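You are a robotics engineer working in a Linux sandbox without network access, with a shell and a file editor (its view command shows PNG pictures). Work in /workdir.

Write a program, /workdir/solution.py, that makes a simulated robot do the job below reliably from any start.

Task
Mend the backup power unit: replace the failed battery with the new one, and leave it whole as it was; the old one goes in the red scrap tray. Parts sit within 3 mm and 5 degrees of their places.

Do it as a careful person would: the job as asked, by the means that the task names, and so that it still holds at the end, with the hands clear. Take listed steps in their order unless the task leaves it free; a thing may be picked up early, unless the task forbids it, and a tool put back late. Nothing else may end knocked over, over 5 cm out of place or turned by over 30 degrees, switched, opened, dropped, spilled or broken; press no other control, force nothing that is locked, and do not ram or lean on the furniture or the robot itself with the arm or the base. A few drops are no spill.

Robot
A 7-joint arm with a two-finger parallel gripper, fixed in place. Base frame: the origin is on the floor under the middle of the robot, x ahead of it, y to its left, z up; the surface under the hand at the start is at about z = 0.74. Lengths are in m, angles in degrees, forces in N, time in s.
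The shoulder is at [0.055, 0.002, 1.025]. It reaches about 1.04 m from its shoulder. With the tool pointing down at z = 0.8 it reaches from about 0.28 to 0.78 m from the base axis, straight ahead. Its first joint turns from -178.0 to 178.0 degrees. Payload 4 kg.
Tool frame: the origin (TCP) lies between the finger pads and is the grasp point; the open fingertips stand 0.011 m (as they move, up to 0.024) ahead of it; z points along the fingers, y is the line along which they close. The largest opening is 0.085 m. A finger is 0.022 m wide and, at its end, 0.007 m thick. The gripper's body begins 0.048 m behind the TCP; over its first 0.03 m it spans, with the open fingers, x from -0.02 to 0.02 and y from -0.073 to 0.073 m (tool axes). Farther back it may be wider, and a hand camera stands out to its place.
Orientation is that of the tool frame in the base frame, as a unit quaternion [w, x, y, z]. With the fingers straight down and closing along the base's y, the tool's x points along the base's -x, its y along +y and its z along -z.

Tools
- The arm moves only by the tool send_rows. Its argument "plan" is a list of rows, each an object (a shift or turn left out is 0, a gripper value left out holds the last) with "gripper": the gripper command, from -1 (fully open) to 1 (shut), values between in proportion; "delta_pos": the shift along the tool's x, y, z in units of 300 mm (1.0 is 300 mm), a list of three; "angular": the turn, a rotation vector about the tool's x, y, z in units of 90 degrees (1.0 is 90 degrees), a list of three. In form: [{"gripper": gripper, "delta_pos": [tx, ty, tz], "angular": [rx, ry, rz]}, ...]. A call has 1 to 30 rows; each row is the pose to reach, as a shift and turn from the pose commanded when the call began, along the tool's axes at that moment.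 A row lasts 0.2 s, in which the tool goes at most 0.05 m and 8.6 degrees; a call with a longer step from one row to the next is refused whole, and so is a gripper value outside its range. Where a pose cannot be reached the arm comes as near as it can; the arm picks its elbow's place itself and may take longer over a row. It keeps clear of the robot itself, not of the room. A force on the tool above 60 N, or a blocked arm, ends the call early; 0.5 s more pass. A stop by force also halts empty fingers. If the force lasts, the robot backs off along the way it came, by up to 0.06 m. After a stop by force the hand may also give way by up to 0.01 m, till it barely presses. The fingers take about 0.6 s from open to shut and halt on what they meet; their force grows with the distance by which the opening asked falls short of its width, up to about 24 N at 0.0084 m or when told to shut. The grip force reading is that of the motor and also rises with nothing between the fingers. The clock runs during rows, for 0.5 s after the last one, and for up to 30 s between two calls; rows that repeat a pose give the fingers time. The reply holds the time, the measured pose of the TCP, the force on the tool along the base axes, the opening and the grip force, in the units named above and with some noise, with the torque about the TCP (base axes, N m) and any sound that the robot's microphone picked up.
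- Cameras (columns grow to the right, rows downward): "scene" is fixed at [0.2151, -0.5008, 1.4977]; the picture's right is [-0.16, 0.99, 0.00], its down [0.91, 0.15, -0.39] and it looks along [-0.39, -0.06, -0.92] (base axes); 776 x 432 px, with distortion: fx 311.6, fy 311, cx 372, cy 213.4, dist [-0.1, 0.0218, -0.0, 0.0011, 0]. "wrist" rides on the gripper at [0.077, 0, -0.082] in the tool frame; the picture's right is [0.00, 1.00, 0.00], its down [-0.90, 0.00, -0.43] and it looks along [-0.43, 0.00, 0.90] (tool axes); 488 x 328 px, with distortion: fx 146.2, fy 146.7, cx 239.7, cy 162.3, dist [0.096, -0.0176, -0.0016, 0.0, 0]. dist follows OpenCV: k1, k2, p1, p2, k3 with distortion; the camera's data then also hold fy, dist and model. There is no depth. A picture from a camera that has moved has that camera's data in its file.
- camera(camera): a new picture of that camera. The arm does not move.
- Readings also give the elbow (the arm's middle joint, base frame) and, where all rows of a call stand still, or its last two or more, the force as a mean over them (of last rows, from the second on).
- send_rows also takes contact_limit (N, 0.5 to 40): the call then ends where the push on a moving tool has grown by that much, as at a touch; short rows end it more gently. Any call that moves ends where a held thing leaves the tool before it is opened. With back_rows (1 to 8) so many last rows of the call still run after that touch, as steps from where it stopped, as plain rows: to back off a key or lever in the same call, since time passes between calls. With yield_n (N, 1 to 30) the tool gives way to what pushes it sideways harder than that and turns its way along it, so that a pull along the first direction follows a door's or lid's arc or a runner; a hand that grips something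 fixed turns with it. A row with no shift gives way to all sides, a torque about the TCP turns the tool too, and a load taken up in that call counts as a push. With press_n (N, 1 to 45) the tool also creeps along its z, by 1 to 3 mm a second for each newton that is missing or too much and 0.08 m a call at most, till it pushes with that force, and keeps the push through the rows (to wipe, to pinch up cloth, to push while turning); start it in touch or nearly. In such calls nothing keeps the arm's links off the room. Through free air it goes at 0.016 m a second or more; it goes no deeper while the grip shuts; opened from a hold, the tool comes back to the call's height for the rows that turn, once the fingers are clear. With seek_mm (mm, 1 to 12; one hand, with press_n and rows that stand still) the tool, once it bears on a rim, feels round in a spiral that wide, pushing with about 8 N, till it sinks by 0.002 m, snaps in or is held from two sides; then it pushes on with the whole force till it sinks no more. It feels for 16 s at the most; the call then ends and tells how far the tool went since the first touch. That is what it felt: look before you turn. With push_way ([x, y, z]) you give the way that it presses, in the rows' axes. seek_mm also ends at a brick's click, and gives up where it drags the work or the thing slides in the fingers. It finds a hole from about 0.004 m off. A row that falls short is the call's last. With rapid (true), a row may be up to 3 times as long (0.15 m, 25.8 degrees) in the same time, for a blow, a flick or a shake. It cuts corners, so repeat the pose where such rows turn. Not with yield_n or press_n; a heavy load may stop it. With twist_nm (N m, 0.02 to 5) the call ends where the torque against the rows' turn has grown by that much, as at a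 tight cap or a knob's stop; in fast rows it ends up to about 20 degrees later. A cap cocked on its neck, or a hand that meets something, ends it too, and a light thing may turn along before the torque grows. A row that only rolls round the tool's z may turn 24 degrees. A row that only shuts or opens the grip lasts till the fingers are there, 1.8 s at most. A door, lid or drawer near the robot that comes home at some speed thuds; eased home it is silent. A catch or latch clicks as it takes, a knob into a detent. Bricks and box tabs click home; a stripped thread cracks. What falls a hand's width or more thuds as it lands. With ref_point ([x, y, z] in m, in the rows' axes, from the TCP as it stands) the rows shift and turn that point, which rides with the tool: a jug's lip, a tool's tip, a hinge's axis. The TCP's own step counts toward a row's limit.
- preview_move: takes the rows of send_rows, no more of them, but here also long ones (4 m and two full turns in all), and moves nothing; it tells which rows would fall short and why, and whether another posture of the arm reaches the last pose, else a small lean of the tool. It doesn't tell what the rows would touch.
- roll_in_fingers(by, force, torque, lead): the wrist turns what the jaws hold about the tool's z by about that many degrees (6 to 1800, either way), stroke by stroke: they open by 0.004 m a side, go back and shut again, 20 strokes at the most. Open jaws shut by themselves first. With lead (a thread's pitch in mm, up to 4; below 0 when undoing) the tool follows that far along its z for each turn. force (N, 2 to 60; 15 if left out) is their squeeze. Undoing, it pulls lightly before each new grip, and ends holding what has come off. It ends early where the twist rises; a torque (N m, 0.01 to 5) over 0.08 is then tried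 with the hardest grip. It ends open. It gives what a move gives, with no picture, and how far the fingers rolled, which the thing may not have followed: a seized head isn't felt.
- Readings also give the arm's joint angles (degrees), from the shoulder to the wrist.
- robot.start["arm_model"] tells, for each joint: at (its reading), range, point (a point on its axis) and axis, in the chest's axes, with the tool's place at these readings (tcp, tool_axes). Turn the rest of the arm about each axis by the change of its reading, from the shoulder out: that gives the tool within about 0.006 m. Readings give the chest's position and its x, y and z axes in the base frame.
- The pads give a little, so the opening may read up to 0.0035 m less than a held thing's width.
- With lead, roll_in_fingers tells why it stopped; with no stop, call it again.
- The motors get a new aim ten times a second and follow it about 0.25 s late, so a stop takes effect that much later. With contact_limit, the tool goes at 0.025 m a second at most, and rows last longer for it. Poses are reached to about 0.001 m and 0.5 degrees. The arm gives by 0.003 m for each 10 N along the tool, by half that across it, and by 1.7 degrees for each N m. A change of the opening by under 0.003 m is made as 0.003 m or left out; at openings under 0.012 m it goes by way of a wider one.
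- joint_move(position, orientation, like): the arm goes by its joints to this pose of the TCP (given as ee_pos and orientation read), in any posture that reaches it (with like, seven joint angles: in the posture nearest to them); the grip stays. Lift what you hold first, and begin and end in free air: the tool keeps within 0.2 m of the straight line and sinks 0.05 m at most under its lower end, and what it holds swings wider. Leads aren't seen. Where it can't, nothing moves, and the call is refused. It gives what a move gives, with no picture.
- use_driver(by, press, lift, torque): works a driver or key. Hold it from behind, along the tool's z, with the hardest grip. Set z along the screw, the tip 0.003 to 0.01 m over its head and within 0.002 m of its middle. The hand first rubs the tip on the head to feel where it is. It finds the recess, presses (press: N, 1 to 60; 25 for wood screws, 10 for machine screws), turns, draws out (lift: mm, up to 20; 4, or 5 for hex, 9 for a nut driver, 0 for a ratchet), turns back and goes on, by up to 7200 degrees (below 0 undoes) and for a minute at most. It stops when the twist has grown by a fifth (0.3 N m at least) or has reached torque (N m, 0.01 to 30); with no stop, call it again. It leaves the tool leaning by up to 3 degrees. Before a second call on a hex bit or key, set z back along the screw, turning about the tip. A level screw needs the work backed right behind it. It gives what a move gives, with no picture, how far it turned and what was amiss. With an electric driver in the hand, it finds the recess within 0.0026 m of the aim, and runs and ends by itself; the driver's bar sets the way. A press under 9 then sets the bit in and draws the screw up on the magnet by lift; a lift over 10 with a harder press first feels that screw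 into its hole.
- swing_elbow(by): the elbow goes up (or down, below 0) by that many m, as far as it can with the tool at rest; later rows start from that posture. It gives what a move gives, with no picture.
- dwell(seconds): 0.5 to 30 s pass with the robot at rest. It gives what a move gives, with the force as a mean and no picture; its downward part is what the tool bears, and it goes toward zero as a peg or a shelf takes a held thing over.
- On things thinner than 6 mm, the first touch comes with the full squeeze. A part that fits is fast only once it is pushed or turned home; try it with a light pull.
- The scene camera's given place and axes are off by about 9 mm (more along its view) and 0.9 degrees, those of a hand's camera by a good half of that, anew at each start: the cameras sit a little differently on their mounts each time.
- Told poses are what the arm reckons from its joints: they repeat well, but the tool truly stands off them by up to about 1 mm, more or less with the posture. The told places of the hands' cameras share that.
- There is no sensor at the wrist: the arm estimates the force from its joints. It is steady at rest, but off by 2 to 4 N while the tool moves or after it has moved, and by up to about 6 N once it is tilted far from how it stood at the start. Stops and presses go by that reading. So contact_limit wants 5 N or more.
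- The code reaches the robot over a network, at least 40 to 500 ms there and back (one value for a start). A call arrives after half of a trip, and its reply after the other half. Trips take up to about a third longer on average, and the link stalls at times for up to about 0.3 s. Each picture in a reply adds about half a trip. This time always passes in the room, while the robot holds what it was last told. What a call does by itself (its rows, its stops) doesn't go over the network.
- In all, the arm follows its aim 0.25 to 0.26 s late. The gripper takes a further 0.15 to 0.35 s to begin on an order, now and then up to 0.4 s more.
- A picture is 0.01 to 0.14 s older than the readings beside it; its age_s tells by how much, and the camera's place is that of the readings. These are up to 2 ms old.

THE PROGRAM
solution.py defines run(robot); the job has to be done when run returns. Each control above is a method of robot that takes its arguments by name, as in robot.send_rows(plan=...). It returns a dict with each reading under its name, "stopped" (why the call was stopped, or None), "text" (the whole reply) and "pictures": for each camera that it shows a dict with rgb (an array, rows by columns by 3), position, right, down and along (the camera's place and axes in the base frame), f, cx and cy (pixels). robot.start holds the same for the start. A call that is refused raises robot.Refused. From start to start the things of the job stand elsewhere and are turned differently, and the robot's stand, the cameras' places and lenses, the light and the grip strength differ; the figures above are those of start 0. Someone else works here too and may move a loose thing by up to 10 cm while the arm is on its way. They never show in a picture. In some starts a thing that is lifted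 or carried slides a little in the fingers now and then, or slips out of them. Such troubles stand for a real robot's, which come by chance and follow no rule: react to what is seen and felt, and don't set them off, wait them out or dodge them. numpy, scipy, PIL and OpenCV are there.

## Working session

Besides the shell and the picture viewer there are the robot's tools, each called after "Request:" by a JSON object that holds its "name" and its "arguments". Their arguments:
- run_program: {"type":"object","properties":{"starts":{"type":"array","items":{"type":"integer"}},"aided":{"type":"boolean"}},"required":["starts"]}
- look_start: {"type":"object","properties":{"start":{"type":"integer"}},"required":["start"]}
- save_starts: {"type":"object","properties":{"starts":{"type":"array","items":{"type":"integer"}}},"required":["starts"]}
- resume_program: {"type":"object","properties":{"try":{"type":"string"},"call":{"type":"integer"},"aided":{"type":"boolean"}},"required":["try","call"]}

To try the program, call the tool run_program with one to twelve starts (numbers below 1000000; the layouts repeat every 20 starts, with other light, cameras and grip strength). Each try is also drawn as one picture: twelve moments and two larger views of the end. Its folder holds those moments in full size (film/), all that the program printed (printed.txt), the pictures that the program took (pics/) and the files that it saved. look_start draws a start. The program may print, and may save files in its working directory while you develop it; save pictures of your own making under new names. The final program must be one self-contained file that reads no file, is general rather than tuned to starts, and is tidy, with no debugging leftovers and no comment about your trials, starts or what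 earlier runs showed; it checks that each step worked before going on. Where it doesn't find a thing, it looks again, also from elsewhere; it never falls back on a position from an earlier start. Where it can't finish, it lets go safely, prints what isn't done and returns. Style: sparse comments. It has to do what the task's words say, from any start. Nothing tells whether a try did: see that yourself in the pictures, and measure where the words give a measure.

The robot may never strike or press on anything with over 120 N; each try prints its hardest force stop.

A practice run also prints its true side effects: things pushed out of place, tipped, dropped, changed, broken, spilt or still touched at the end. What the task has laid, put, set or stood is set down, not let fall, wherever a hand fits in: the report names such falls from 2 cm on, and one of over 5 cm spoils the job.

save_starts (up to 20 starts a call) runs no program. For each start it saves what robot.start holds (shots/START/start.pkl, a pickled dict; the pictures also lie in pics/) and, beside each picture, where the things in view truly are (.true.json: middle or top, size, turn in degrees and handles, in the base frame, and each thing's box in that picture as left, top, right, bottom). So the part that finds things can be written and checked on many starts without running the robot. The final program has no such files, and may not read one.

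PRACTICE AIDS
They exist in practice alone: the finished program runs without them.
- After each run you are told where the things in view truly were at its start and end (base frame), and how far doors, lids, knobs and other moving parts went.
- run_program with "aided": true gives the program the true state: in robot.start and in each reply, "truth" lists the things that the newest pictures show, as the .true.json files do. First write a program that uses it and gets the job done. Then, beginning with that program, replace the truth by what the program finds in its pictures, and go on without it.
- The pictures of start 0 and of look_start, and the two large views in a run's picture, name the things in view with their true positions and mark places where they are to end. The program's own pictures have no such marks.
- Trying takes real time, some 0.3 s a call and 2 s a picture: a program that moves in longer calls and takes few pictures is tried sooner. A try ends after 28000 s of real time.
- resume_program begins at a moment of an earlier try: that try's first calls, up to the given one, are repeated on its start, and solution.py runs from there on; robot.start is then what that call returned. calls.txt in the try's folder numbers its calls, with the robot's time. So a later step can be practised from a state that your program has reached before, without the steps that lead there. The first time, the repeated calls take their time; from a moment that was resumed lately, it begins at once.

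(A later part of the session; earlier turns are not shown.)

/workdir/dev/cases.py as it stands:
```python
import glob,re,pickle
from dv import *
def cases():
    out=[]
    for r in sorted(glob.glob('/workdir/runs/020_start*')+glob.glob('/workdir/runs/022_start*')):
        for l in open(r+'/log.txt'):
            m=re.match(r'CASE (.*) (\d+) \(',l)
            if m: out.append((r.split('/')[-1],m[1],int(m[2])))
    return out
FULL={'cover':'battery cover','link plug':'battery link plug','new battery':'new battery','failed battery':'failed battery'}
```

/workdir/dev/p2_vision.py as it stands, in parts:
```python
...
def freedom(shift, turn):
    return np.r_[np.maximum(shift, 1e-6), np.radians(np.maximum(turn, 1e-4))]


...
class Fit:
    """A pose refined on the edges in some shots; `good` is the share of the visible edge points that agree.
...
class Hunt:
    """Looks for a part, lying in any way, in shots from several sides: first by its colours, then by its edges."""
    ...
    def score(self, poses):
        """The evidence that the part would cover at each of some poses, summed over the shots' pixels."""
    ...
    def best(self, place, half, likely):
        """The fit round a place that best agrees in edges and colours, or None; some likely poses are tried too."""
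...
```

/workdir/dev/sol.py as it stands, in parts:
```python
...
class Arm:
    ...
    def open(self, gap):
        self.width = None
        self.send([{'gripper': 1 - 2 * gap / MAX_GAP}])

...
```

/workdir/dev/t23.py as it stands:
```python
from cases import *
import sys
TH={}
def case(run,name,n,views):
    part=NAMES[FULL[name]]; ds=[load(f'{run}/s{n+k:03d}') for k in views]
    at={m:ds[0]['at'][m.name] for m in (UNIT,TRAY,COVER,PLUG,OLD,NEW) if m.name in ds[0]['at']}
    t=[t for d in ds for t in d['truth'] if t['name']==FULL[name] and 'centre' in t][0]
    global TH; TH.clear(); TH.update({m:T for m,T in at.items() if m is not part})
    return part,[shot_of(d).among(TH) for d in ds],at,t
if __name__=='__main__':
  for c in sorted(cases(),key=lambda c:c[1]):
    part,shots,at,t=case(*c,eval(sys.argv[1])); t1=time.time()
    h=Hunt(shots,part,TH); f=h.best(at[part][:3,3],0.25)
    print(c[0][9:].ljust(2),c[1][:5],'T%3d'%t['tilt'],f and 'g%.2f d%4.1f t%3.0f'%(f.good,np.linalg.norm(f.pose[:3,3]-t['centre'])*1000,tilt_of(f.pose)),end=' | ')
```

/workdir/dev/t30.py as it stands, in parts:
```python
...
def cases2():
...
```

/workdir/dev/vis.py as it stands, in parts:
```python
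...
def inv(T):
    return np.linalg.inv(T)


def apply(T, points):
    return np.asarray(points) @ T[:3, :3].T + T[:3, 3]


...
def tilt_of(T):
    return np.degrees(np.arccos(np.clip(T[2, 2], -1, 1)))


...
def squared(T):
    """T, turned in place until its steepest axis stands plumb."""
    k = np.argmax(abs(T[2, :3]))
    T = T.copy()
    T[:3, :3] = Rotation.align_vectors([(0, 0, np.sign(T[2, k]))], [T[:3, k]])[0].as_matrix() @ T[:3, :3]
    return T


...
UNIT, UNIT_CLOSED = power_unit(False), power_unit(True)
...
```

```bash
cd /workdir/dev; cat p4_job.py | head -c 29000
```

```text
# ---------------------------------------------------------------- the job

TOUCH = 12

# A way to take a part: the hand's pose in the part's frame, the width gripped, the opening, and where it goes next.
Grasp = collections.namedtuple('Grasp', 'hand width gap places')


class Job:
    def __init__(self, robot):
        self.robot, self.arm, self.lens = robot, Arm(robot), Lens()
        self.at = {}
        self.seated = set()
        self.held, self.grasp, self.grip = None, None, None
        self.free_mat, self.back = None, None
        self.misses = []

    # ------------------------------------------------------------ looking

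    def look(self):
        """A wrist picture; the place of a held part in the fingers is measured in it, and the part masked."""
        shot = Shot(self.robot.camera(camera='wrist')['pictures']['wrist'], self.lens, self.arm.gap)
        self.arm.tool = shot.tool
        if self.held:
            self.measure_grip(self.view(shot, self.held))
            for box in self.held.boxes:
                shot.hide(apply(shot.tool @ self.grip, corners(*box)))
        return shot

    def measure_grip(self, shot):
        T = shot.tool @ self.grip
        best = Fit([shot], self.held, T, UNMOVED, radii=(3, 2, 1.5), axes=shot.tool)
        slid = max((Fit([shot], self.held, shifted(T, dz=dz), IN_JAWS, axes=shot.tool) for dz in (0, -0.005, -0.01, 0.005)),
                   key=lambda fit: fit.hits)
        if slid.holds(0.6) and slid.good > best.good + 0.1 and not near(slid.pose, T, 0.0012, 1.5):
            best = slid
        if best.holds(0.5):
            self.grip = inv(shot.tool) @ best.pose

    def others(self, model):
        """The other known things that lie about; the unit counts as one with what sits in it."""
        own = {model, self.held, *(self.seated if model is UNIT else ())}
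        return {other: T for other, T in self.at.items() if other not in own}

    def view(self, shot, model):
        return shot.among(self.others(model))

    def in_unit(self, T):
        x, y, _ = apply(inv(self.at[UNIT]), T[:3, 3])
        return abs(x - 0.0386) < 0.11 and abs(y) < 0.06

    def in_tray(self, T):
        return np.all(abs(apply(inv(self.at[TRAY]), T[:3, 3])) < (0.054, 0.034, 0.04))

    def note(self, model, T):
        """Keep where a thing is; what sits in the unit moves with it."""
        if model is UNIT:
            for part in self.seated:
                self.at[part] = T @ inv(self.at[UNIT]) @ self.at[part]
        elif model.symmetric and model in self.at and T[:3, 0] @ self.at[model][:3, 0] < 0:
            T = T @ pose(yaw=180)
        self.at[model] = T

    def looks_of(self, model):
        return UNIT_CLOSED if model is UNIT and (COVER in self.seated or UNIT not in self.at) else model

    def track(self, shot, model, share=0.6):
        """Refine a thing's pose, if the shot shows it about where it was."""
        fit = Fit([self.view(shot, model)], self.looks_of(model), self.at[model], FLAT)
        if fit.holds(share):
            self.note(model, fit.pose)
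        return fit.holds(share)

    def spot(self, shot, model, place, half):
        """Search a shot for a thing that stands upright on the mat, within a window round a place."""
        view, looks = self.view(shot, model), self.looks_of(model)
        best, found = 1.35, None
        for score, T in search(view, looks, model.resting(place), half):
            fit = Fit([view], looks, T, FLAT)
            if fit.holds(0.5) and score + fit.good > best:
                best, found = score + fit.good, fit.pose
        if found is not None:
            self.note(model, found)
        return found is not None

    def find(self, shots, part, point, half):
        """Search some shots for a part within a window round a point."""
        fit = Hunt(shots, part, self.others(part)).best(point, half, [self.at[UNIT] @ part.home])
        if fit:
            self.note(part, fit.pose)
        return fit is not None

    def sight(self, shot, model):
        return self.track(shot, model) or self.spot(shot, model, self.at[model], (0.14, 0.14))

    def look_over(self, point, height=0.24, turn=0):
        """Look at the mat from above a point, the camera on the far side or turned from there."""
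        T = pose((point[0], point[1], MAT_Z + height))
        if self.back is not None:
            T = shifted(T, *self.back[:3, 1] * max(0.04 - apply(inv(self.back), T[:3, 3])[1], 0))
        self.travel(self.arm.within_reach(tool_down(T[:3, 3], self.arm.azimuth(T) + turn)), None if self.held else MAX_GAP)
        return self.look()

    def look_round(self, point):
        """Look at a point from four sides."""
        turns = np.array((135, 55, -55, -135)) * (1 if self.arm.reply['joint angles'][6] > 0 else -1)
        azimuth = self.arm.azimuth(pose(point))
        return [self.look_over(apply(pose(point, azimuth + turn), (0.04, 0, 0)), 0.17, turn) for turn in turns]

    def locate(self, model):
        """Find a thing, from one viewpoint after another."""
        points = [self.at[model][:3, 3]] * 2 if model in self.at else []
        points += [apply(self.at[UNIT], (x, y, 0)) for y in (0.1, -0.03) for x in (0.03, -0.22, 0.28)]
        for point in points:
            if not isinstance(model, Part):
                if self.spot(self.look_over(point), model, self.at[UNIT], (0.55, 0.35)):
                    return
            elif self.find(self.look_round(point), model, point, 0.25):
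                found = self.at[model][:3, 3]
                if np.linalg.norm((found - point)[:2]) < 0.08 or self.find(self.look_round(found), model, found, 0.12):
                    return
        raise GiveUp(f'the {model.name} is nowhere to be seen')

    def mat_middle(self, shots):
        """The middle of the largest green area within reach, or None."""
        frame, green = pose((*self.arm.shoulder[:2], MAT_Z)), False
        for shot in shots:
            rgb, valid, points = shot.from_above(frame, (1.0, 1.0), 0.01)
            green = green | (valid & (colour_map(rgb, 'green') > 0.5))
        green &= abs(np.linalg.norm(points - frame[:3, 3], axis=-1) - 0.6) < 0.35
        count, labels, stats, _ = cv2.connectedComponentsWithStats(cv2.dilate(green.astype(np.uint8), np.ones((5, 5))))
        if count > 1 and stats[1:, 4].max() > 100:
            return points[labels == 1 + np.argmax(stats[1:, 4])].mean(0)

    def find_unit(self):
        pictures = self.robot.start['pictures']
        shots = [Shot(pictures['scene']), Shot(pictures['wrist'], self.lens)]
        self.arm.square_up()
        here = self.arm.azimuth(self.arm.tool)
        sweep = [apply(pose(self.arm.shoulder, here + turn), (0.5, 0, 0)) for turn in (0, -45, -90, 45, 90)]
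        for place in [None, None] + [p for spot in sweep for p in (spot, None)]:
            height = 0.24 if place is None else 0.33
            place = self.mat_middle(shots) if place is None else place
            if place is not None:
                shots.append(self.look_over(place, height))
                if self.spot(shots[-1], UNIT, pose(place), (0.45, 0.45)):
                    return
        raise GiveUp('the power unit is nowhere to be seen')

    def calibrate(self):
        """Look at the unit from three sides and fit it together with the camera's mount; gives the widest view."""
        for _ in range(4):
            middle = apply(self.at[UNIT], (0.035, 0, 0))
            shots = [self.look_over(middle, 0.17, -100), self.look_over(apply(self.at[UNIT], (0.02, 0.04, 0))),
                     self.look_over(middle, 0.15, 100)]
            start = self.at[UNIT]
            fit = Fit(shots, UNIT_CLOSED, start, FLAT, radii=(14, 10, 6, 4, 2.5, 1.5), calibrate=True)
            if fit.holds(0.75):
                self.note(UNIT, fit.pose)
                return shots[1]
            self.lens.error = np.zeros(6)
            if not self.spot(shots[-1], UNIT, start, (0.14, 0.14)):
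                self.locate(UNIT)
        raise GiveUp('the pictures of the power unit do not agree')

    def map_mat(self, shot):
        """Note how far each point of the mat is from anything that is not bare mat, and where its far edge lies."""
        frame, half, step = self.at[UNIT], np.array((0.45, 0.25)), 0.005
        if apply(inv(frame), self.arm.shoulder)[1] < 0:
            frame = frame @ pose(yaw=180)
        rgb, valid, _ = shot.from_above(frame, half, step)
        green = valid & (colour_map(rgb, 'green') > 0.3)
        behind = valid & ~self.view(shot, None).from_above(frame, half, step)[1]
        room = cv2.distanceTransform(np.pad(green | behind, 1).astype(np.uint8), cv2.DIST_L2, 3)[1:-1, 1:-1] * step
        self.free_mat = lambda points: map_coordinates(room, ((apply(inv(frame), points)[:, :2] + half) / step).T[::-1], order=1).min()
        self.back = frame @ pose((0, np.argmax(green.mean(1) > 0.25) * step - half[1], 0))

    def survey(self):
        self.find_unit()
        self.at.update({part: self.at[UNIT] @ part.home for part in (COVER, PLUG, OLD)})
        self.seated = {COVER, PLUG, OLD}
        shot = self.calibrate()
        self.map_mat(shot)
        for model in (TRAY, NEW):
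            if not self.spot(shot, model, self.at[UNIT], (0.45, 0.25)):
                self.locate(model)

    # ------------------------------------------------------------ planning

    def clearance(self, points, but):
        """How far some points keep from the things, the mat, and whatever leans back behind the mat."""
        return min([model.distance(T, points) for model, T in self.at.items() if model is not but]
                   + [points[:, 2].min() - MAT_Z, (apply(inv(self.back), points) @ (0, 1, 0.3)).min()])

    def upright_grasps(self, part, places):
        """Grasps from the part's top, with their costs."""
        leans, shifts, raises = (((0, 6, -6), (0, 0.012, -0.012), (0,)) if part.catch else
                                 ((0, 7, -7, 14, -14, 20, -20), (0, 0.01, -0.01, 0.02, -0.02), (0, 0.003, 0.007)))
        width = 2 * part.handle[1, 1]
        for flip, lean, dx, dz, slack in itertools.product((0, 180), leans, shifts, raises, (part.slack, 0.006)):
            tip = (dx, 0, part.tip_z + dz + 0.011 * np.sin(np.radians(abs(lean))))
            hand = tool_down(tip, flip, lean) @ pose((0, 0, -tip_ahead(width)))
            yield (flip / 360 + 0.06 * abs(lean) + 80 * abs(dx) + 200 * dz + (slack < part.slack),
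                   Grasp(hand, width, width + slack, places))

    def other_grasps(self, part):
        """Grasps across any two faces or long edges of the handle, with their costs, to lay the part down anew."""
        T, (middle, half) = self.at[part], part.handle
        for span in (*np.diag(half), half * (0, 1, 1), half * (0, 1, -1)):
            width, length = 2 * np.linalg.norm(span), np.diag(half)[np.argmax(half * (span == 0))]
            axis = T[:3, :3] @ span * 2 / width
            if width > MAX_GAP - 0.008 or abs(axis[2]) > 0.6:
                continue
            slope, across = np.degrees([np.arcsin(axis[2]), np.arctan2(axis[1], axis[0])])
            on_edges = np.count_nonzero(span) > 1
            for flip, lean, shift, depth, slack in itertools.product(
                    (0, 180), (0, *range(-65, 70, 10)), (0, 0.4, -0.4, 0.75, -0.75),
                    (0.012, 0.005, 0.002) if on_edges else (0.012, 0.005, 0.002, -0.002), (0.014, 0.006)):
                hand = (inv(T) @ pose(apply(T, middle + shift * length), across - 90, roll=slope)
                        @ tool_down((0, 0, 0), flip, lean) @ pose((0, 0, depth - tip_ahead(width))))
                gap = min(width + slack, MAX_GAP)
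                if part.fits_in(hand, gap):
                    yield (7 + 10 * shift ** 2 - 150 * depth + 1.5 * (slack < 0.01) + 8 * on_edges,
                           Grasp(hand, width, gap, self.turning_places))

    def plan_grasp(self, part, places):
        """The grasp that best suits both the pick and the place that follows."""
        grasps = [*self.upright_grasps(part, places), *(() if part in self.seated else self.other_grasps(part))]
        goals, least, best = {}, np.inf, None
        for cost, grasp in sorted(grasps, key=lambda option: option[0]):
            if cost < least:
                cost += self.awkward(part, self.at[part], grasp.hand, grasp.gap)
                cost += 3 * sum(near(self.at[part] @ grasp.hand, miss, 0.012, 12) for miss in self.misses)
            if cost < least:
                if grasp.places not in goals:
                    goals[grasp.places] = grasp.places(part)
                more, goal = self.best_goal(part, goals[grasp.places], grasp.hand, grasp.gap, least - cost)
                if goal is not None:
                    least, best = cost + more, grasp
        if best is None:
            raise Trouble(f'there is no way to take the {part.name} and put it down')
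        return best

    def awkward(self, part, T, hand, gap):
        """How awkward it is to have a part in hand at T: leaning, out of reach, near a joint's limit, or cramped."""
        tool = T @ hand
        lean = 180 - tilt_of(tool)
        if lean > 68:
            return np.inf
        room = self.clearance(apply(tool, hand_points(round(gap, 3))), part)
        return (1000 * max(self.arm.overreach(tool), self.arm.overreach(self.above(tool, part, inv(hand))), 0)
                + (max(lean - 25, 0) / 25) ** 2 + 0.3 * self.arm.strain(tool)
                + np.interp(room, (-0.004, 0, 0.003, 0.012), (60, 6.3, 0.3, 0)))

    def best_goal(self, part, goals, hand, gap, least=np.inf):
        """The cheapest of some places, which come cheapest first, if it costs under `least` more than the first."""
        best = None
        for cost, T in goals:
            if cost - goals[0][0] >= least:
                break
            cost += self.awkward(part, T, hand, gap) - goals[0][0]
            if cost < least:
                least, best = cost, T
        return least, best

    def parking(self, part, attitude=np.eye(4), step=0.01, space=0.03):
        """Free places on the mat near the unit with their costs, cheapest first; the attitude counts from the home."""
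        T = part.resting(self.at[UNIT] @ part.home @ attitude)
        frame, places = apply(T, part.frame), []
        for xy in itertools.product(np.arange(-0.3, 0.36, step + 0.01), np.arange(-0.155, 0.17, step)):
            shift = self.at[UNIT][:3, :2] @ xy
            edge_room = self.free_mat(frame + shift)
            if edge_room > 0.004:
                room = min(model.distance(U, frame + shift) - (0.025 if isinstance(model, Part) else 0)
                           for model, U in self.at.items() if model is not part and model not in self.seated)
                if room > 0.005:
                    places.append((5 * np.hypot(*xy) + 2 * max(1 - room / space, 0) + 40 * max(0.02 - edge_room, 0), *shift))
        return [(cost, shifted(T, *shift)) for cost, *shift in sorted(places)[:30]]

    def turning_places(self, part):
        """Roomy places in all of the part's rests; dearer by the turns that would be left, and by how hard the next is."""
        places = []
        for (pitch, roll, turns, axis), yaw in itertools.product(part.rests, range(0, 360, 90)):
            for cost, T in self.parking(part, pose(yaw=yaw, pitch=pitch, roll=roll), 0.04, 0.12)[:16]:
                for lean in (45, -45) if turns else ():
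                    across, point = np.degrees(np.arctan2(T[1, axis], T[0, axis])), T[:3, 3] + (0, 0, 0.02)
                    cost += min(self.awkward(part, T, inv(T) @ tool_down(point, across + s * 90, s * lean), MAX_GAP)
                                for s in (1, -1))
                places.append((cost + 8 * turns, T))
        return sorted(places, key=lambda place: place[0])

    def tray_places(self, part):
        tray = self.at[TRAY]
        flip = 180 * (tray[:3, 0] @ self.at[part][:3, 0] < 0)
        return sorted(((70 * np.hypot(x, y), part.resting(tray @ pose((x, y, 0), flip), MAT_Z + 0.004))
                       for x in (0, -0.01, 0.01) for y in (0, -0.016, 0.016)), key=lambda place: place[0])

    def home_place(self, part):
        return [(0, self.at[UNIT] @ part.home)]

    # ------------------------------------------------------------ moving

    def above(self, tool, part=None, grip=None):
        """The tool's pose, raised until the fingers and a part in them pass over all things."""
        top = max([apply(T, model.points)[:, 2].max() for model, T in self.at.items() if model is not part] + [MAT_Z + RIM])
        low = min(apply(tool, hand_points(MAX_GAP))[:, 2].min(), part.lowest(tool @ grip) if part else tool[2, 3] - 0.025)
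        return shifted(tool, dz=max(top + 0.022 - low, 0))

    def drawn_up(self, tool, z):
        """The tool's pose, brought to a height: plumb with a load, else the steepest way along the pads."""
        way = (0, 0, 1) - (not self.held) * tool[2, 1] * tool[:3, 1]
        return shifted(tool, *way * (z - tool[2, 3]) / way[2])

    def rise(self):
        z = self.above(self.arm.aim, self.held, self.grip)[2, 3]
        if z > self.arm.aim[2, 3] + 0.006:
            self.arm.go(self.drawn_up(self.arm.aim, z), 0.02 if self.held else 0.04)

    def travel(self, tool, gap=None):
        """Go over all things to the place above a pose; a tool that leans far is upright on the way."""
        self.rise()
        start, goal = self.arm.aim, self.above(tool, self.held, self.grip)
        leans = min(tilt_of(start), tilt_of(goal)) < 158 and not near(start, goal, 0.05, 15)
        upright = [self.above(tool_down(T[:3, 3], yaw_of(T)), self.held, self.grip) for T in (start, goal) if leans]
        for T in [*map(self.arm.within_reach, upright), goal]:
            self.arm.go(T, 0.03 if self.held else 0.045, gap)

    def lower(self, tool, limit=TOUCH):
        """Line up over a pose and go down to it; tells whether nothing was met on the way."""
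        self.arm.settle(self.drawn_up(tool, self.arm.aim[2, 3]))
        return self.arm.move(tool, 0.005, contact_limit=limit) and near(self.arm.tool, tool, 0.004, 3)

    def release(self):
        part, self.held = self.held, None
        self.at[part] = self.arm.tool @ self.grip
        self.arm.open(self.grasp.gap)
        self.rise()

    def stays(self, part, landmark, share, distance, angle):
        """Whether a part is still about where it was; one that lies awry can't be told from a single side."""
        planned = self.at[part]
        return tilt_of(planned) > 25 or self.track(self.look(), landmark, share) and near(planned, self.at[part], distance, angle)

    def pick(self, part, places):
        grasp, seated = self.plan_grasp(part, places), part in self.seated
        self.travel(self.at[part] @ grasp.hand, grasp.gap)
        if not self.stays(part, UNIT if seated else part, 0.6, 0.008, 6):
            raise Trouble(f'the {part.name} is not where it was')
        tool = self.at[part] @ grasp.hand
        self.misses.append(tool)
        if not (self.lower(tool) and self.stays(part, UNIT if seated and part.catch else part, 0.5, 0.004, 6)):
            raise Trouble(f'the {part.name} is not where the hand came down')
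        self.arm.settle(self.at[part] @ grasp.hand)
        if not self.arm.close_on(grasp.width):
            self.arm.open(grasp.gap)
            raise Trouble(f'the fingers missed the {part.name}')
        self.misses.pop()
        self.held, self.grasp, self.grip = part, grasp, inv(self.arm.tool) @ self.at[part]
        self.seated.discard(part)
        self.arm.go(shifted(self.arm.aim, dz=part.entry + 0.012), 0.006)

    def choose(self, places):
        """The best of some places for the held part."""
        goal = self.best_goal(self.held, places(self.held), inv(self.grip), self.grasp.gap)[1]
        if goal is None:
            raise Trouble(f'there is no place for the {self.held.name}')
        return goal

    def lay(self, part, places):
        """Set the held part down on the mat or in the tray."""
        to_tray = places == self.tray_places
        planned = goal = self.choose(places)
        self.travel(planned @ inv(self.grip))
        shot = self.look()
        if to_tray:
            if not self.sight(shot, TRAY):
                self.locate(TRAY)
            goal = self.choose(places)
            if not near(planned, goal, 0.025, 15):
                raise Trouble('the scrap tray is not where it was')
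            self.travel(goal @ inv(self.grip))
        if not self.lower(shifted(goal @ inv(self.grip), dz=-0.003), 9):
            self.look()
        if part.lowest(self.arm.tool @ self.grip) > part.lowest(goal) + 0.008:
            if not to_tray:
                self.map_mat(self.look_over(self.at[UNIT][:3, 3]))
            raise Trouble(f'something is in the way of the {part.name}')
        self.release()
        self.at[part] = part.resting(squared(self.at[part]), part.lowest(goal))

    def put(self, part, places):
        """Lay the held part down for good, and see that it lies there."""
        self.lay(part, places)
        shot = self.look()
        to_tray = places == self.tray_places
        for model in (TRAY, part) if to_tray else (part,):
            if not self.track(shot, model):
                self.locate(model)
        if self.in_unit(self.at[part]) or to_tray and not self.in_tray(self.at[part]):
            raise Trouble(f'the {part.name} is not where it was set down')

    def seat(self, part):
        """The tool's pose with the held part at home."""
        return self.at[UNIT] @ part.home @ inv(self.grip)

    def line_up(self, part):
        """Bring the held part just over its seat."""
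        for _ in range(4):
            planned = self.seat(part)
            self.travel(planned)
            if not self.sight(self.look(), UNIT):
                self.locate(UNIT)
            elif near(at_height(planned, 0), at_height(self.seat(part), 0), 0.01, 5):
                break
        else:
            raise Trouble('the power unit does not stay in sight')
        for _ in range(3):
            planned = shifted(self.seat(part), dz=part.entry + 0.004)
            self.lower(planned)
            if not self.track(self.look(), UNIT, 0.45):
                raise Trouble('the power unit has moved')
            goal = shifted(self.seat(part), dz=part.entry + 0.004)
            if near(planned, goal, 0.002, 1.5) and near(self.arm.tool, goal, 0.003, 2):
                self.arm.settle(goal)
                return
        raise Trouble(f'the {part.name} does not get to its seat')

    def press_home(self, part, feel):
        snapped = False
        if feel:
            snapped = self.arm.feel_in(24 if part.catch else 10)
        elif part.catch:
            snapped = self.arm.push(self.seat(part)[2, 3] - 0.013)
        else:
            self.arm.move(at_height(self.arm.aim, self.seat(part)[2, 3] - 0.004), 0.004, contact_limit=TOUCH)
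        if not snapped:
            self.look()
        standing = self.arm.tool[2, 3] - self.seat(part)[2, 3]
        if part.catch and not snapped and standing < part.entry / 2:
            snapped = self.arm.push(self.seat(part)[2, 3] - 0.02)
        return snapped if part.catch else standing < 0.004

    def insert(self, part):
        for attempt in range(4):
            self.line_up(part)
            if self.press_home(part, feel=attempt % 2 == 1):
                break
            self.arm.go(shifted(self.arm.aim, dz=part.entry + 0.01), 0.006)
        else:
            self.grasp = self.grasp._replace(places=self.turning_places)
            raise Trouble(f'the {part.name} does not go in')
        self.release()
        self.seated.add(part)
        shot = self.look()
        self.sight(shot, UNIT)
        self.at[part] = home = self.at[UNIT] @ part.home
        if not self.track(shot, part):
            self.locate(part)
        if not near(self.at[part], home, 0.005, 10):
            self.seated.discard(part)
            raise Trouble(f'the {part.name} is not at home')

    def transfer(self, part, places):
        """Pick a part and put it in one of the places, starting over where a step fails."""
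        for attempt in range(16):
            try:
                if not self.held:
                    if attempt:
                        self.locate(UNIT if part in self.seated else part)
                    self.pick(part, places)
                if self.grasp.places == places:
                    return self.insert(part) if places == self.home_place else self.put(part, places)
                print(f'The {part.name} is laid down to be taken anew.')
                self.lay(part, self.grasp.places)
            except Lost:
                print(f'The {part.name} left the fingers.')
                self.held, self.at[part] = None, self.arm.tool @ self.grip
            except Trouble as trouble:
                print(f'Trying again: {trouble}.')
        raise GiveUp(f'the {part.name} could not be put in its place')

    def let_go(self):
        """Set down what is held, and lift the hand clear."""
        try:
            if self.held:
                self.lay(self.held, self.turning_places)
        except (Trouble, GiveUp):
            if self.held and self.arm.width:
                self.arm.move(shifted(self.arm.tool, dz=-0.25), 0.005, contact_limit=9)
                self.release()
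        self.held = None
        self.arm.move(self.arm.within_reach(at_height(self.arm.tool, max(self.arm.tool[2, 3], MAT_Z + 0.22))))


def run(robot):
    job = Job(robot)
    steps = [('find the unit, the tray and the new battery', job.survey),
             ('take the cover off', lambda: job.transfer(COVER, job.parking)),
             ('pull the link plug', lambda: job.transfer(PLUG, job.parking)),
             ('put the failed battery in the tray', lambda: job.transfer(OLD, job.tray_places)),
             ('put the new battery in', lambda: job.transfer(NEW, job.home_place)),
             ('put the link plug back', lambda: job.transfer(PLUG, job.home_place)),
             ('put the cover back', lambda: job.transfer(COVER, job.home_place))]
    for i, (_, step) in enumerate(steps):
        try:
            step()
        except (Trouble, GiveUp, robot.Refused) as reason:
            print(f'Stopped: {reason}. Not done: ' + '; '.join(name for name, _ in steps[i:]) + '.')
            break
    else:
        print('The battery is replaced and the unit is whole again.')
    job.let_go()
```

```bash
cd /workdir/dev; cat mk.sh; cat harness.py; cat t30.py; cat dig2.sh; cat mkC.sh; cat scenC.py
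```

```text
#!/bin/bash
cd /workdir/dev
cat p1_head.py p2_vision.py > vis.py
if [ -f p3_arm.py ]; then cat p1_head.py p2_vision.py p3_arm.py p4_job.py > sol.py; fi
if [ "$1" = final ]; then cp sol.py ../solution.py; elif [ "$1" = dev ]; then cat sol.py harness.py > ../solution.py; fi


# ======== development harness ========
import pickle, time, traceback
np.set_printoptions(precision=2, suppress=True, linewidth=220)
_run = run
_S = {'n': 0, 'truth': {}, 'job': None}
_NAMES = {'battery cover': COVER, 'battery link plug': PLUG, 'failed battery': OLD, 'new battery': NEW, 'backup power unit': UNIT, 'red scrap tray': TRAY}


def _truth(reply):
    for t in reply.get('truth') or []:
        if t['name'] in _NAMES and 'centre' in t:
            m = _NAMES[t['name']]; c = np.array(t['centre']); y = t['yaw']
            if m is UNIT: T = at_height(pose(c, y + 180) @ pose((-0.0386, 0, 0)), MAT_Z)
            elif m is TRAY: T = at_height(pose(c, y + 180), MAT_Z)
            else: T = pose(c, y + (180 if m in (OLD, NEW) else 90 if m is PLUG else 0))
            _S['truth'][m] = (T, t['tilt'], _S['n'])


def _rel(T):
    job = _S['job']
    if UNIT not in job.at: return '%s y%.0f' % (np.round(T[:3, 3] * 1000), yaw_of(T))
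    D = inv(job.at[UNIT]) @ T
    return '(%.1f %.1f %.1f y%.1f t%.1f)' % (*(D[:3, 3] * 1000), yaw_of(D), tilt_of(D) if tilt_of(D) < 100 else tilt_of(D) - 180)


def _err(m, T):
    if m not in _S['truth'] or _S['truth'][m][2] != _S['n']: return ''
    G, tilt, _ = _S['truth'][m]
    dy = wrap(yaw_of(T) - yaw_of(G))
    if m.symmetric: dy = (dy + 90) % 180 - 90
    d = (T[:3, 3] - G[:3, 3]) * 1000
    return 'err(%.1f %.1f %.1f y%.1f T%d)%s' % (*d, dy, tilt, ' !!!' if max(abs(d)) > 2.5 or abs(dy) > 2 else '')


class _Robot:
    def __init__(s, r): s.r = r; s.start = r.start; s.Refused = r.Refused; s.calls = 0
    def __getattr__(s, name):
        def call(**k):
            reply = getattr(s.r, name)(**k); s.calls += 1
            job = _S['job']
            if name == 'camera':
                _S['n'] += 1; _truth(reply)
                pickle.dump(dict(pictures=reply['pictures'], truth=reply.get('truth'), gap=job.arm.gap, lens=(job.lens.error, job.lens.spread),
                                 at={m.name: T for m, T in job.at.items()}, seated=[m.name for m in job.seated],
                                 held=job.held and job.held.name, grip=job.grip), open('s%03d.pkl' % _S['n'], 'wb'))
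                D = Shot(reply['pictures']['wrist']).tool
                print('  #%d shot %d' % (s.calls, _S['n']), (D[:3, 3] - job.arm.tool[:3, 3]) * 1000, Rotation.from_matrix(D[:3, :3] @ job.arm.tool[:3, :3].T).as_rotvec(degrees=True))
            else:
                T = pose(reply['ee_pos'] + job.arm.offset); T[:3, :3] = Rotation.from_quat(np.roll(reply['orientation'], -1)).as_matrix()
                print('  #%d t%.0f n%d' % (s.calls, reply['clock'], len(k.get('plan', []))), ' '.join('%s=%s' % (a[:4], b) for a, b in k.items() if a not in ('plan', 'position', 'orientation', 'like')), _rel(T),
                      'F', reply['contact_force'], 'gap', reply['finger_gap'], reply['grasp_force'], 'j3 %.0f j7 %.0f' % (reply['joint angles'][2], reply['joint angles'][6]) if T[2, 2] < -0.95 else np.round(reply['joint angles']).astype(int), reply.get('heard') or '', (reply['stopped'] or '')[:70])
            return reply
        return call


def _wrap(cls, name, show):
    f = getattr(cls, name)
    def g(self, *a, **k):
        t = time.process_time(); r = f(self, *a, **k); show(self, a, r, time.process_time() - t); return r
    setattr(cls, name, g)


def _before(cls, name):
    f = getattr(cls, name)
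    def g(self, *a, **k):
        print('==', name, getattr(a[0], 'name', '') if a else ''); return f(self, *a, **k)
    setattr(cls, name, g)


_fit = Fit.__init__
def _fit2(self, *a, **k):
    _fit(self, *a, **k); _S['fit'] = self
Fit.__init__ = _fit2
_wrap(Hunt, 'best', lambda j, a, r, t: _S.update(fit=r or _S['fit']))
def _ferr(m, T):
    if m not in _S['truth'] or _S['truth'][m][2] < _S['n'] - 3: return 'no truth'
    G, tilt, _ = _S['truth'][m]; d = np.linalg.norm(T[:3, 3] - G[:3, 3]) * 1000
    return 'true %s T%d d%.1f%s' % (_rel(G), tilt, d, ' !!!' if d > 4 or abs(tilt - tilt_of(T)) > 12 else '')
_wrap(Job, 'find', lambda j, a, r, t: print('     find', a[1].name, r, '%.1fs' % t, _fs() if r else '', '%s t%.0f' % (_rel(j.at[a[1]]), tilt_of(j.at[a[1]])) if a[1] in j.at else '', _ferr(a[1], j.at.get(a[1], np.eye(4)))))
_fs = lambda: 'good %.2f/%d dev %.2f' % (_S['fit'].good, _S['fit'].hits, max(_S['fit'].deviation[:2]) * 1000)
_wrap(Job, 'track', lambda j, a, r, t: print('     track', a[1].name, r, _fs(), _rel(j.at[a[1]]) if a[1] is not UNIT else '[%.1f %.1f y%.2f]' % (*(j.at[UNIT][:2, 3] * 1000), yaw_of(j.at[UNIT])), _err(a[1], j.at[a[1]])))
_wrap(Job, 'spot', lambda j, a, r, t: print('     spot', a[1].name, r, '%.1fs' % t, (_rel(j.at[a[1]]), _err(a[1], j.at[a[1]])) if r else ''))
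_wrap(Job, 'measure_grip', lambda j, a, r, t: print('     grip', _fs(), j.grip[:3, 3] * 1000, Rotation.from_matrix(j.grip[:3, :3]).as_euler('ZYX', degrees=True), _rel(a[0].tool @ j.grip), _err(j.held, a[0].tool @ j.grip)))
_wrap(Job, 'calibrate', lambda j, a, r, t: print('     calib', _fs(), j.lens.error * 1000, '%.2f' % j.lens.spread, _S['fit'].deviation[6:] * 1000, _err(UNIT, j.at[UNIT])))
_wrap(Job, 'choose', lambda j, a, r, t: print('     place', _rel(r), 't%.0f' % tilt_of(r), 'c%.1f' % j.awkward(j.held, r, inv(j.grip), j.grasp.gap), '%.1fs' % t))
_wrap(Job, 'plan_grasp', lambda j, a, r, t: print('     grasp', r.hand[:3, 3] * 1000, _rel(j.at[a[0]] @ r.hand), 'w%.0f/%.0f c%.1f' % (r.width * 1000, r.gap * 1000, j.awkward(a[0], j.at[a[0]], r.hand, r.gap)), r.places.__name__, '%.1fs' % t))
for _n in ('survey', 'pick', 'lay', 'insert', 'locate', 'press_home', 'let_go'): _before(Job, _n)
_init = Job.__init__
def _init2(self, robot):
    _S['job'] = self; _init(self, robot)
Job.__init__ = _init2


def run(robot):
    import builtins, io
    out = open('log.txt', 'w')
    def log(*a, **k):
        builtins.print(*a, file=out); out.flush()
        if a and isinstance(a[0], str) and a[0].startswith(('Stop', 'The battery is', 'Traceback', 'BACK')): builtins.print(str(a[0])[:70] if a[0].startswith('Stop') else a[0])
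    globals()['print'] = log
    try:
        _run(_Robot(robot))
    except Exception:
        print('Traceback ' + '|'.join(l.strip() for l in traceback.format_exc().split('\n')[-7:] if '^' not in l and '~' not in l))
from t23 import *
from multiprocessing import Pool
def cases2():
    out=[(c,(0,1,3,4)) for c in cases() if c[0].startswith('020')]
    for r in sorted(glob.glob('/workdir/runs/02[2-9]_start*')+glob.glob('/workdir/runs/03*_start*')):
        if not glob.glob(r+'/log.txt'): continue
        n=0; seen={}
        for l in open(r+'/log.txt'):
            m=re.match(r'  #\d+ shot (\d+)',l)
            if m: n=int(m[1])
            m=re.match(r'     find (.*?) (True|False).*true (\(.*?\)) T(\d+)',l)
            if m:
                key=(m[1],tuple(np.round(np.array([float(x) for x in re.findall(r'-?[\d.]+',m[3])][:3])/4)))
                seen[key]=seen.get(key,0)+1
                if seen[key]<=(4 if r.split('/')[-1] in ('030_start4','030_start9') else 1 if '024' in r else 2): out.append(((r.split('/')[-1],m[1],n-3),(0,1,2,3)))
    return out
def one(a):
    c,v=a
    try: part,shots,at,t=case(*c,v)
    except IndexError: return None
    t1=time.process_time()
    h=Hunt(shots,part,TH); f=h.best(at[part][:3,3] if part in at else t['centre'],0.25,[] if 'nolikely' in sys.argv else [at[UNIT]@part.home])
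    d=f and np.linalg.norm(f.pose[:3,3]-t['centre'])*1000
    ok=bool(f) and d<4 and abs(tilt_of(f.pose)-t['tilt'])<10
    return ok,'%s/%s#%d %s T%d '%(c[0][:3],c[0][9:],c[2],c[1][:4],t['tilt'])+(f and 'g%.2f h%d d%.1f t%.0f'%(f.good,f.hits,d,tilt_of(f.pose)) or 'None'),time.process_time()-t1,f and f.good
if __name__=='__main__':
    cs=[c for c in cases2() if len(sys.argv)<2 or re.search(sys.argv[1],c[0][0]+c[0][1])]
    with Pool(2) as p: res=[r for r in p.map(one,cs,1) if r]
    print(sum(r[0] for r in res),'/',len(res),'time %.1f'%np.mean([r[2] for r in res]))
    print('BAD',' | '.join(r[1] for r in res if not r[0]))
    print('LOW',' | '.join(r[1] for r in res if r[0] and r[3]<0.72))
#!/bin/bash
for d in "$@"; do ./dig.sh $d | grep -v "^find .* True.* d[0-2]\.[0-9]$" | grep -v '^place' | sed 's/turning_places.*//; s/^grasp \[[^]]*\]/G/; s/ is not where the hand came down/ blocked/; s/ shot [0-9]*//' | cut -c1-110 | head -${N:-14} | tr '\n' '|'; echo; done
#!/bin/bash
cd /workdir/dev; ./mk.sh; (cat sol.py harness.py; echo "P_COVER, P_PLUG, P_OLD, P_NEW = $1, $2, $3, $4"; cat scenC.py) > ../solution.py


# ======== scenario: open the fingers at any moment of a carry, to exercise the recovery ========
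_rng = np.random.default_rng()
_P = {'cover': P_COVER, 'link plug': P_PLUG, 'failed battery': P_OLD, 'new battery': P_NEW}
_send = Arm.send
def _send2(self, plan, end=None, **options):
    job = _S['job']
    if self.width and job.held and end is not None and len(plan) > 2 and 'press_n' not in options and _rng.random() < _P[job.held.name] * len(plan) / 45:
        k = int(_rng.integers(len(plan) - 1))
        T = self.aim @ pose(np.array(plan[k]['delta_pos']) * 0.3) @ job.grip
        floor = (job.at[UNIT] @ job.held.home)[2, 3] + 0.008 if job.in_unit(T) else T[2, 3] - job.held.lowest(T) + MAT_Z + 0.015
        if T[2, 3] > floor and (job.in_unit(T) or _rng.random() < 0.4):
            _P[job.held.name] *= 0.75
            rows = [dict(r) for r in plan[:k + 2]]
            for r in rows[k:]: r['gripper'] = 1 - 2 * min(self.width + 0.008, MAX_GAP) / MAX_GAP
            self.width = None
            _send(self, rows, **options); self.aim = self.tool
            reply = job.robot.camera(camera='wrist')
            if _S['truth'][job.held][2] == _S['n']: print('DROP', job.held.name, 'from', np.round(apply(inv(job.at[UNIT]), T[:3, 3]) * 1000), 'to', _rel(_S['truth'][job.held][0]), 'tilt', _S['truth'][job.held][1], 'shot', _S['n'])
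            else: print('DROP', job.held.name, 'unseen', 'shot', _S['n'])
            raise Lost('dropped')
    return _send(self, plan, end, **options)
Arm.send = _send2
_print = print
```

```bash
cd /workdir/dev; export OMP_NUM_THREADS=1; ./mk.sh dev; timeout 560 python3 t30.py "^0(20|22|23)" 2>&1 | tail -15
```

```text
62 / 63 time 9.9
BAD 020/15#14 link T0 g0.84 h89 d2.0 t12
LOW 020/0#7 cove T69 g0.71 h60 d0.8 t69 | 023/10#21 new  T90 g0.67 h47 d1.2 t90 | 023/10#46 new  T90 g0.68 h35 d1.4 t90 | 023/10#50 new  T90 g0.69 h35 d1.4 t90 | 023/10#54 new  T90 g0.64 h45 d1.7 t90 | 023/10#58 new  T90 g0.66 h47 d1.8 t90 | 023/8#12 cove T0 g0.68 h115 d2.0 t0
```

```bash
cd /workdir/dev; export OMP_NUM_THREADS=1; cat t23.py | head -40; cat > t38.py <<'E'
from t30 import *
for c,v in cases2():
    if c[0].startswith('020') and c[0].endswith('15') and c[2]==14:
        part,shots,at,t=case(*c,v)
        print(c,t, apply(inv(at[UNIT]),t['centre']))
        h=Hunt(shots,part,TH); f=h.best(at[part][:3,3],0.25,[at[UNIT]@part.home])
        print(f.pose, f.good, f.hits, tilt_of(f.pose))
        g=Fit(h.shots,part,squared(f.pose),freedom((0.02,0.02,0.02),(0,0,15)))
        print(g.pose,g.good,g.hits, h.score(np.array([f.pose,g.pose])))
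E
python3 t38.py
```

```text
from cases import *
import sys
TH={}
def case(run,name,n,views):
    part=NAMES[FULL[name]]; ds=[load(f'{run}/s{n+k:03d}') for k in views]
    at={m:ds[0]['at'][m.name] for m in (UNIT,TRAY,COVER,PLUG,OLD,NEW) if m.name in ds[0]['at']}
    t=[t for d in ds for t in d['truth'] if t['name']==FULL[name] and 'centre' in t][0]
    global TH; TH.clear(); TH.update({m:T for m,T in at.items() if m is not part})
    return part,[shot_of(d).among(TH) for d in ds],at,t
if __name__=='__main__':
  for c in sorted(cases(),key=lambda c:c[1]):
    part,shots,at,t=case(*c,eval(sys.argv[1])); t1=time.time()
    h=Hunt(shots,part,TH); f=h.best(at[part][:3,3],0.25)
    print(c[0][9:].ljust(2),c[1][:5],'T%3d'%t['tilt'],f and 'g%.2f d%4.1f t%3.0f'%(f.good,np.linalg.norm(f.pose[:3,3]-t['centre'])*1000,tilt_of(f.pose)),end=' | ')
('020_start15', 'link plug', 14) {'name': 'battery link plug', 'centre': [0.5, -0.318, 0.816], 'size': [0.022, 0.074, 0.023], 'yaw': -118.0, 'tilt': 0, 'foot_top_z': [0.804, 0.827]} [0.03 0.01 0.07]
[[-0.88 -0.47 -0.08  0.5 ]
 [ 0.47 -0.86 -0.19 -0.32]
 [ 0.02 -0.2   0.98  0.82]
 [ 0.    0.    0.    1.  ]] 0.8356545961002783 89.99999999999997 11.754219035454863
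[[-0.88 -0.47  0.    0.5 ]
 [ 0.47 -0.88 -0.   -0.32]
 [ 0.   -0.    1.    0.82]
 [ 0.    0.    0.    1.  ]] 0.7967806841046274 79.19999999999997 [3321.6  3337.76]
```

```bash
cd /workdir/dev; for f in p1_head p2_vision p4_job; do cp $f.py $f.v7; done; cp p3_arm.py p3_arm.v7; awk 'length>120{print FILENAME":"FNR": "length}' p1_head.py p2_vision.py p3_arm.py p4_job.py; python3 - <<'E'
import ast,re
src=open('/workdir/dev/sol.py').read()
t=ast.parse(src)
names=set()
for n in ast.walk(t):
    if isinstance(n,(ast.FunctionDef,ast.ClassDef)): names.add(n.name)
    if isinstance(n,ast.Name) and isinstance(n.ctx,ast.Store): names.add(n.id)
    if isinstance(n,ast.Attribute) and isinstance(n.ctx,ast.Store): names.add(n.attr)
    if isinstance(n,ast.arg): names.add(n.arg)
for n in sorted(names):
    if len(re.findall(r'\b'+n+r'\b',src))<2: print('once',n)
E
```

```text
p1_head.py:214: 122
p1_head.py:222: 121
p1_head.py:303: 133
p2_vision.py:26: 123
p2_vision.py:39: 121
p2_vision.py:178: 121
p2_vision.py:260: 137
p2_vision.py:309: 123
p2_vision.py:329: 122
p2_vision.py:334: 131
p2_vision.py:335: 129
p3_arm.py:33: 124
p3_arm.py:85: 124
p3_arm.py:156: 126
p4_job.py:33: 124
p4_job.py:101: 123
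p4_job.py:175: 135
p4_job.py:277: 125
p4_job.py:281: 123
p4_job.py:305: 124
p4_job.py:306: 122
p4_job.py:342: 130
once run
```

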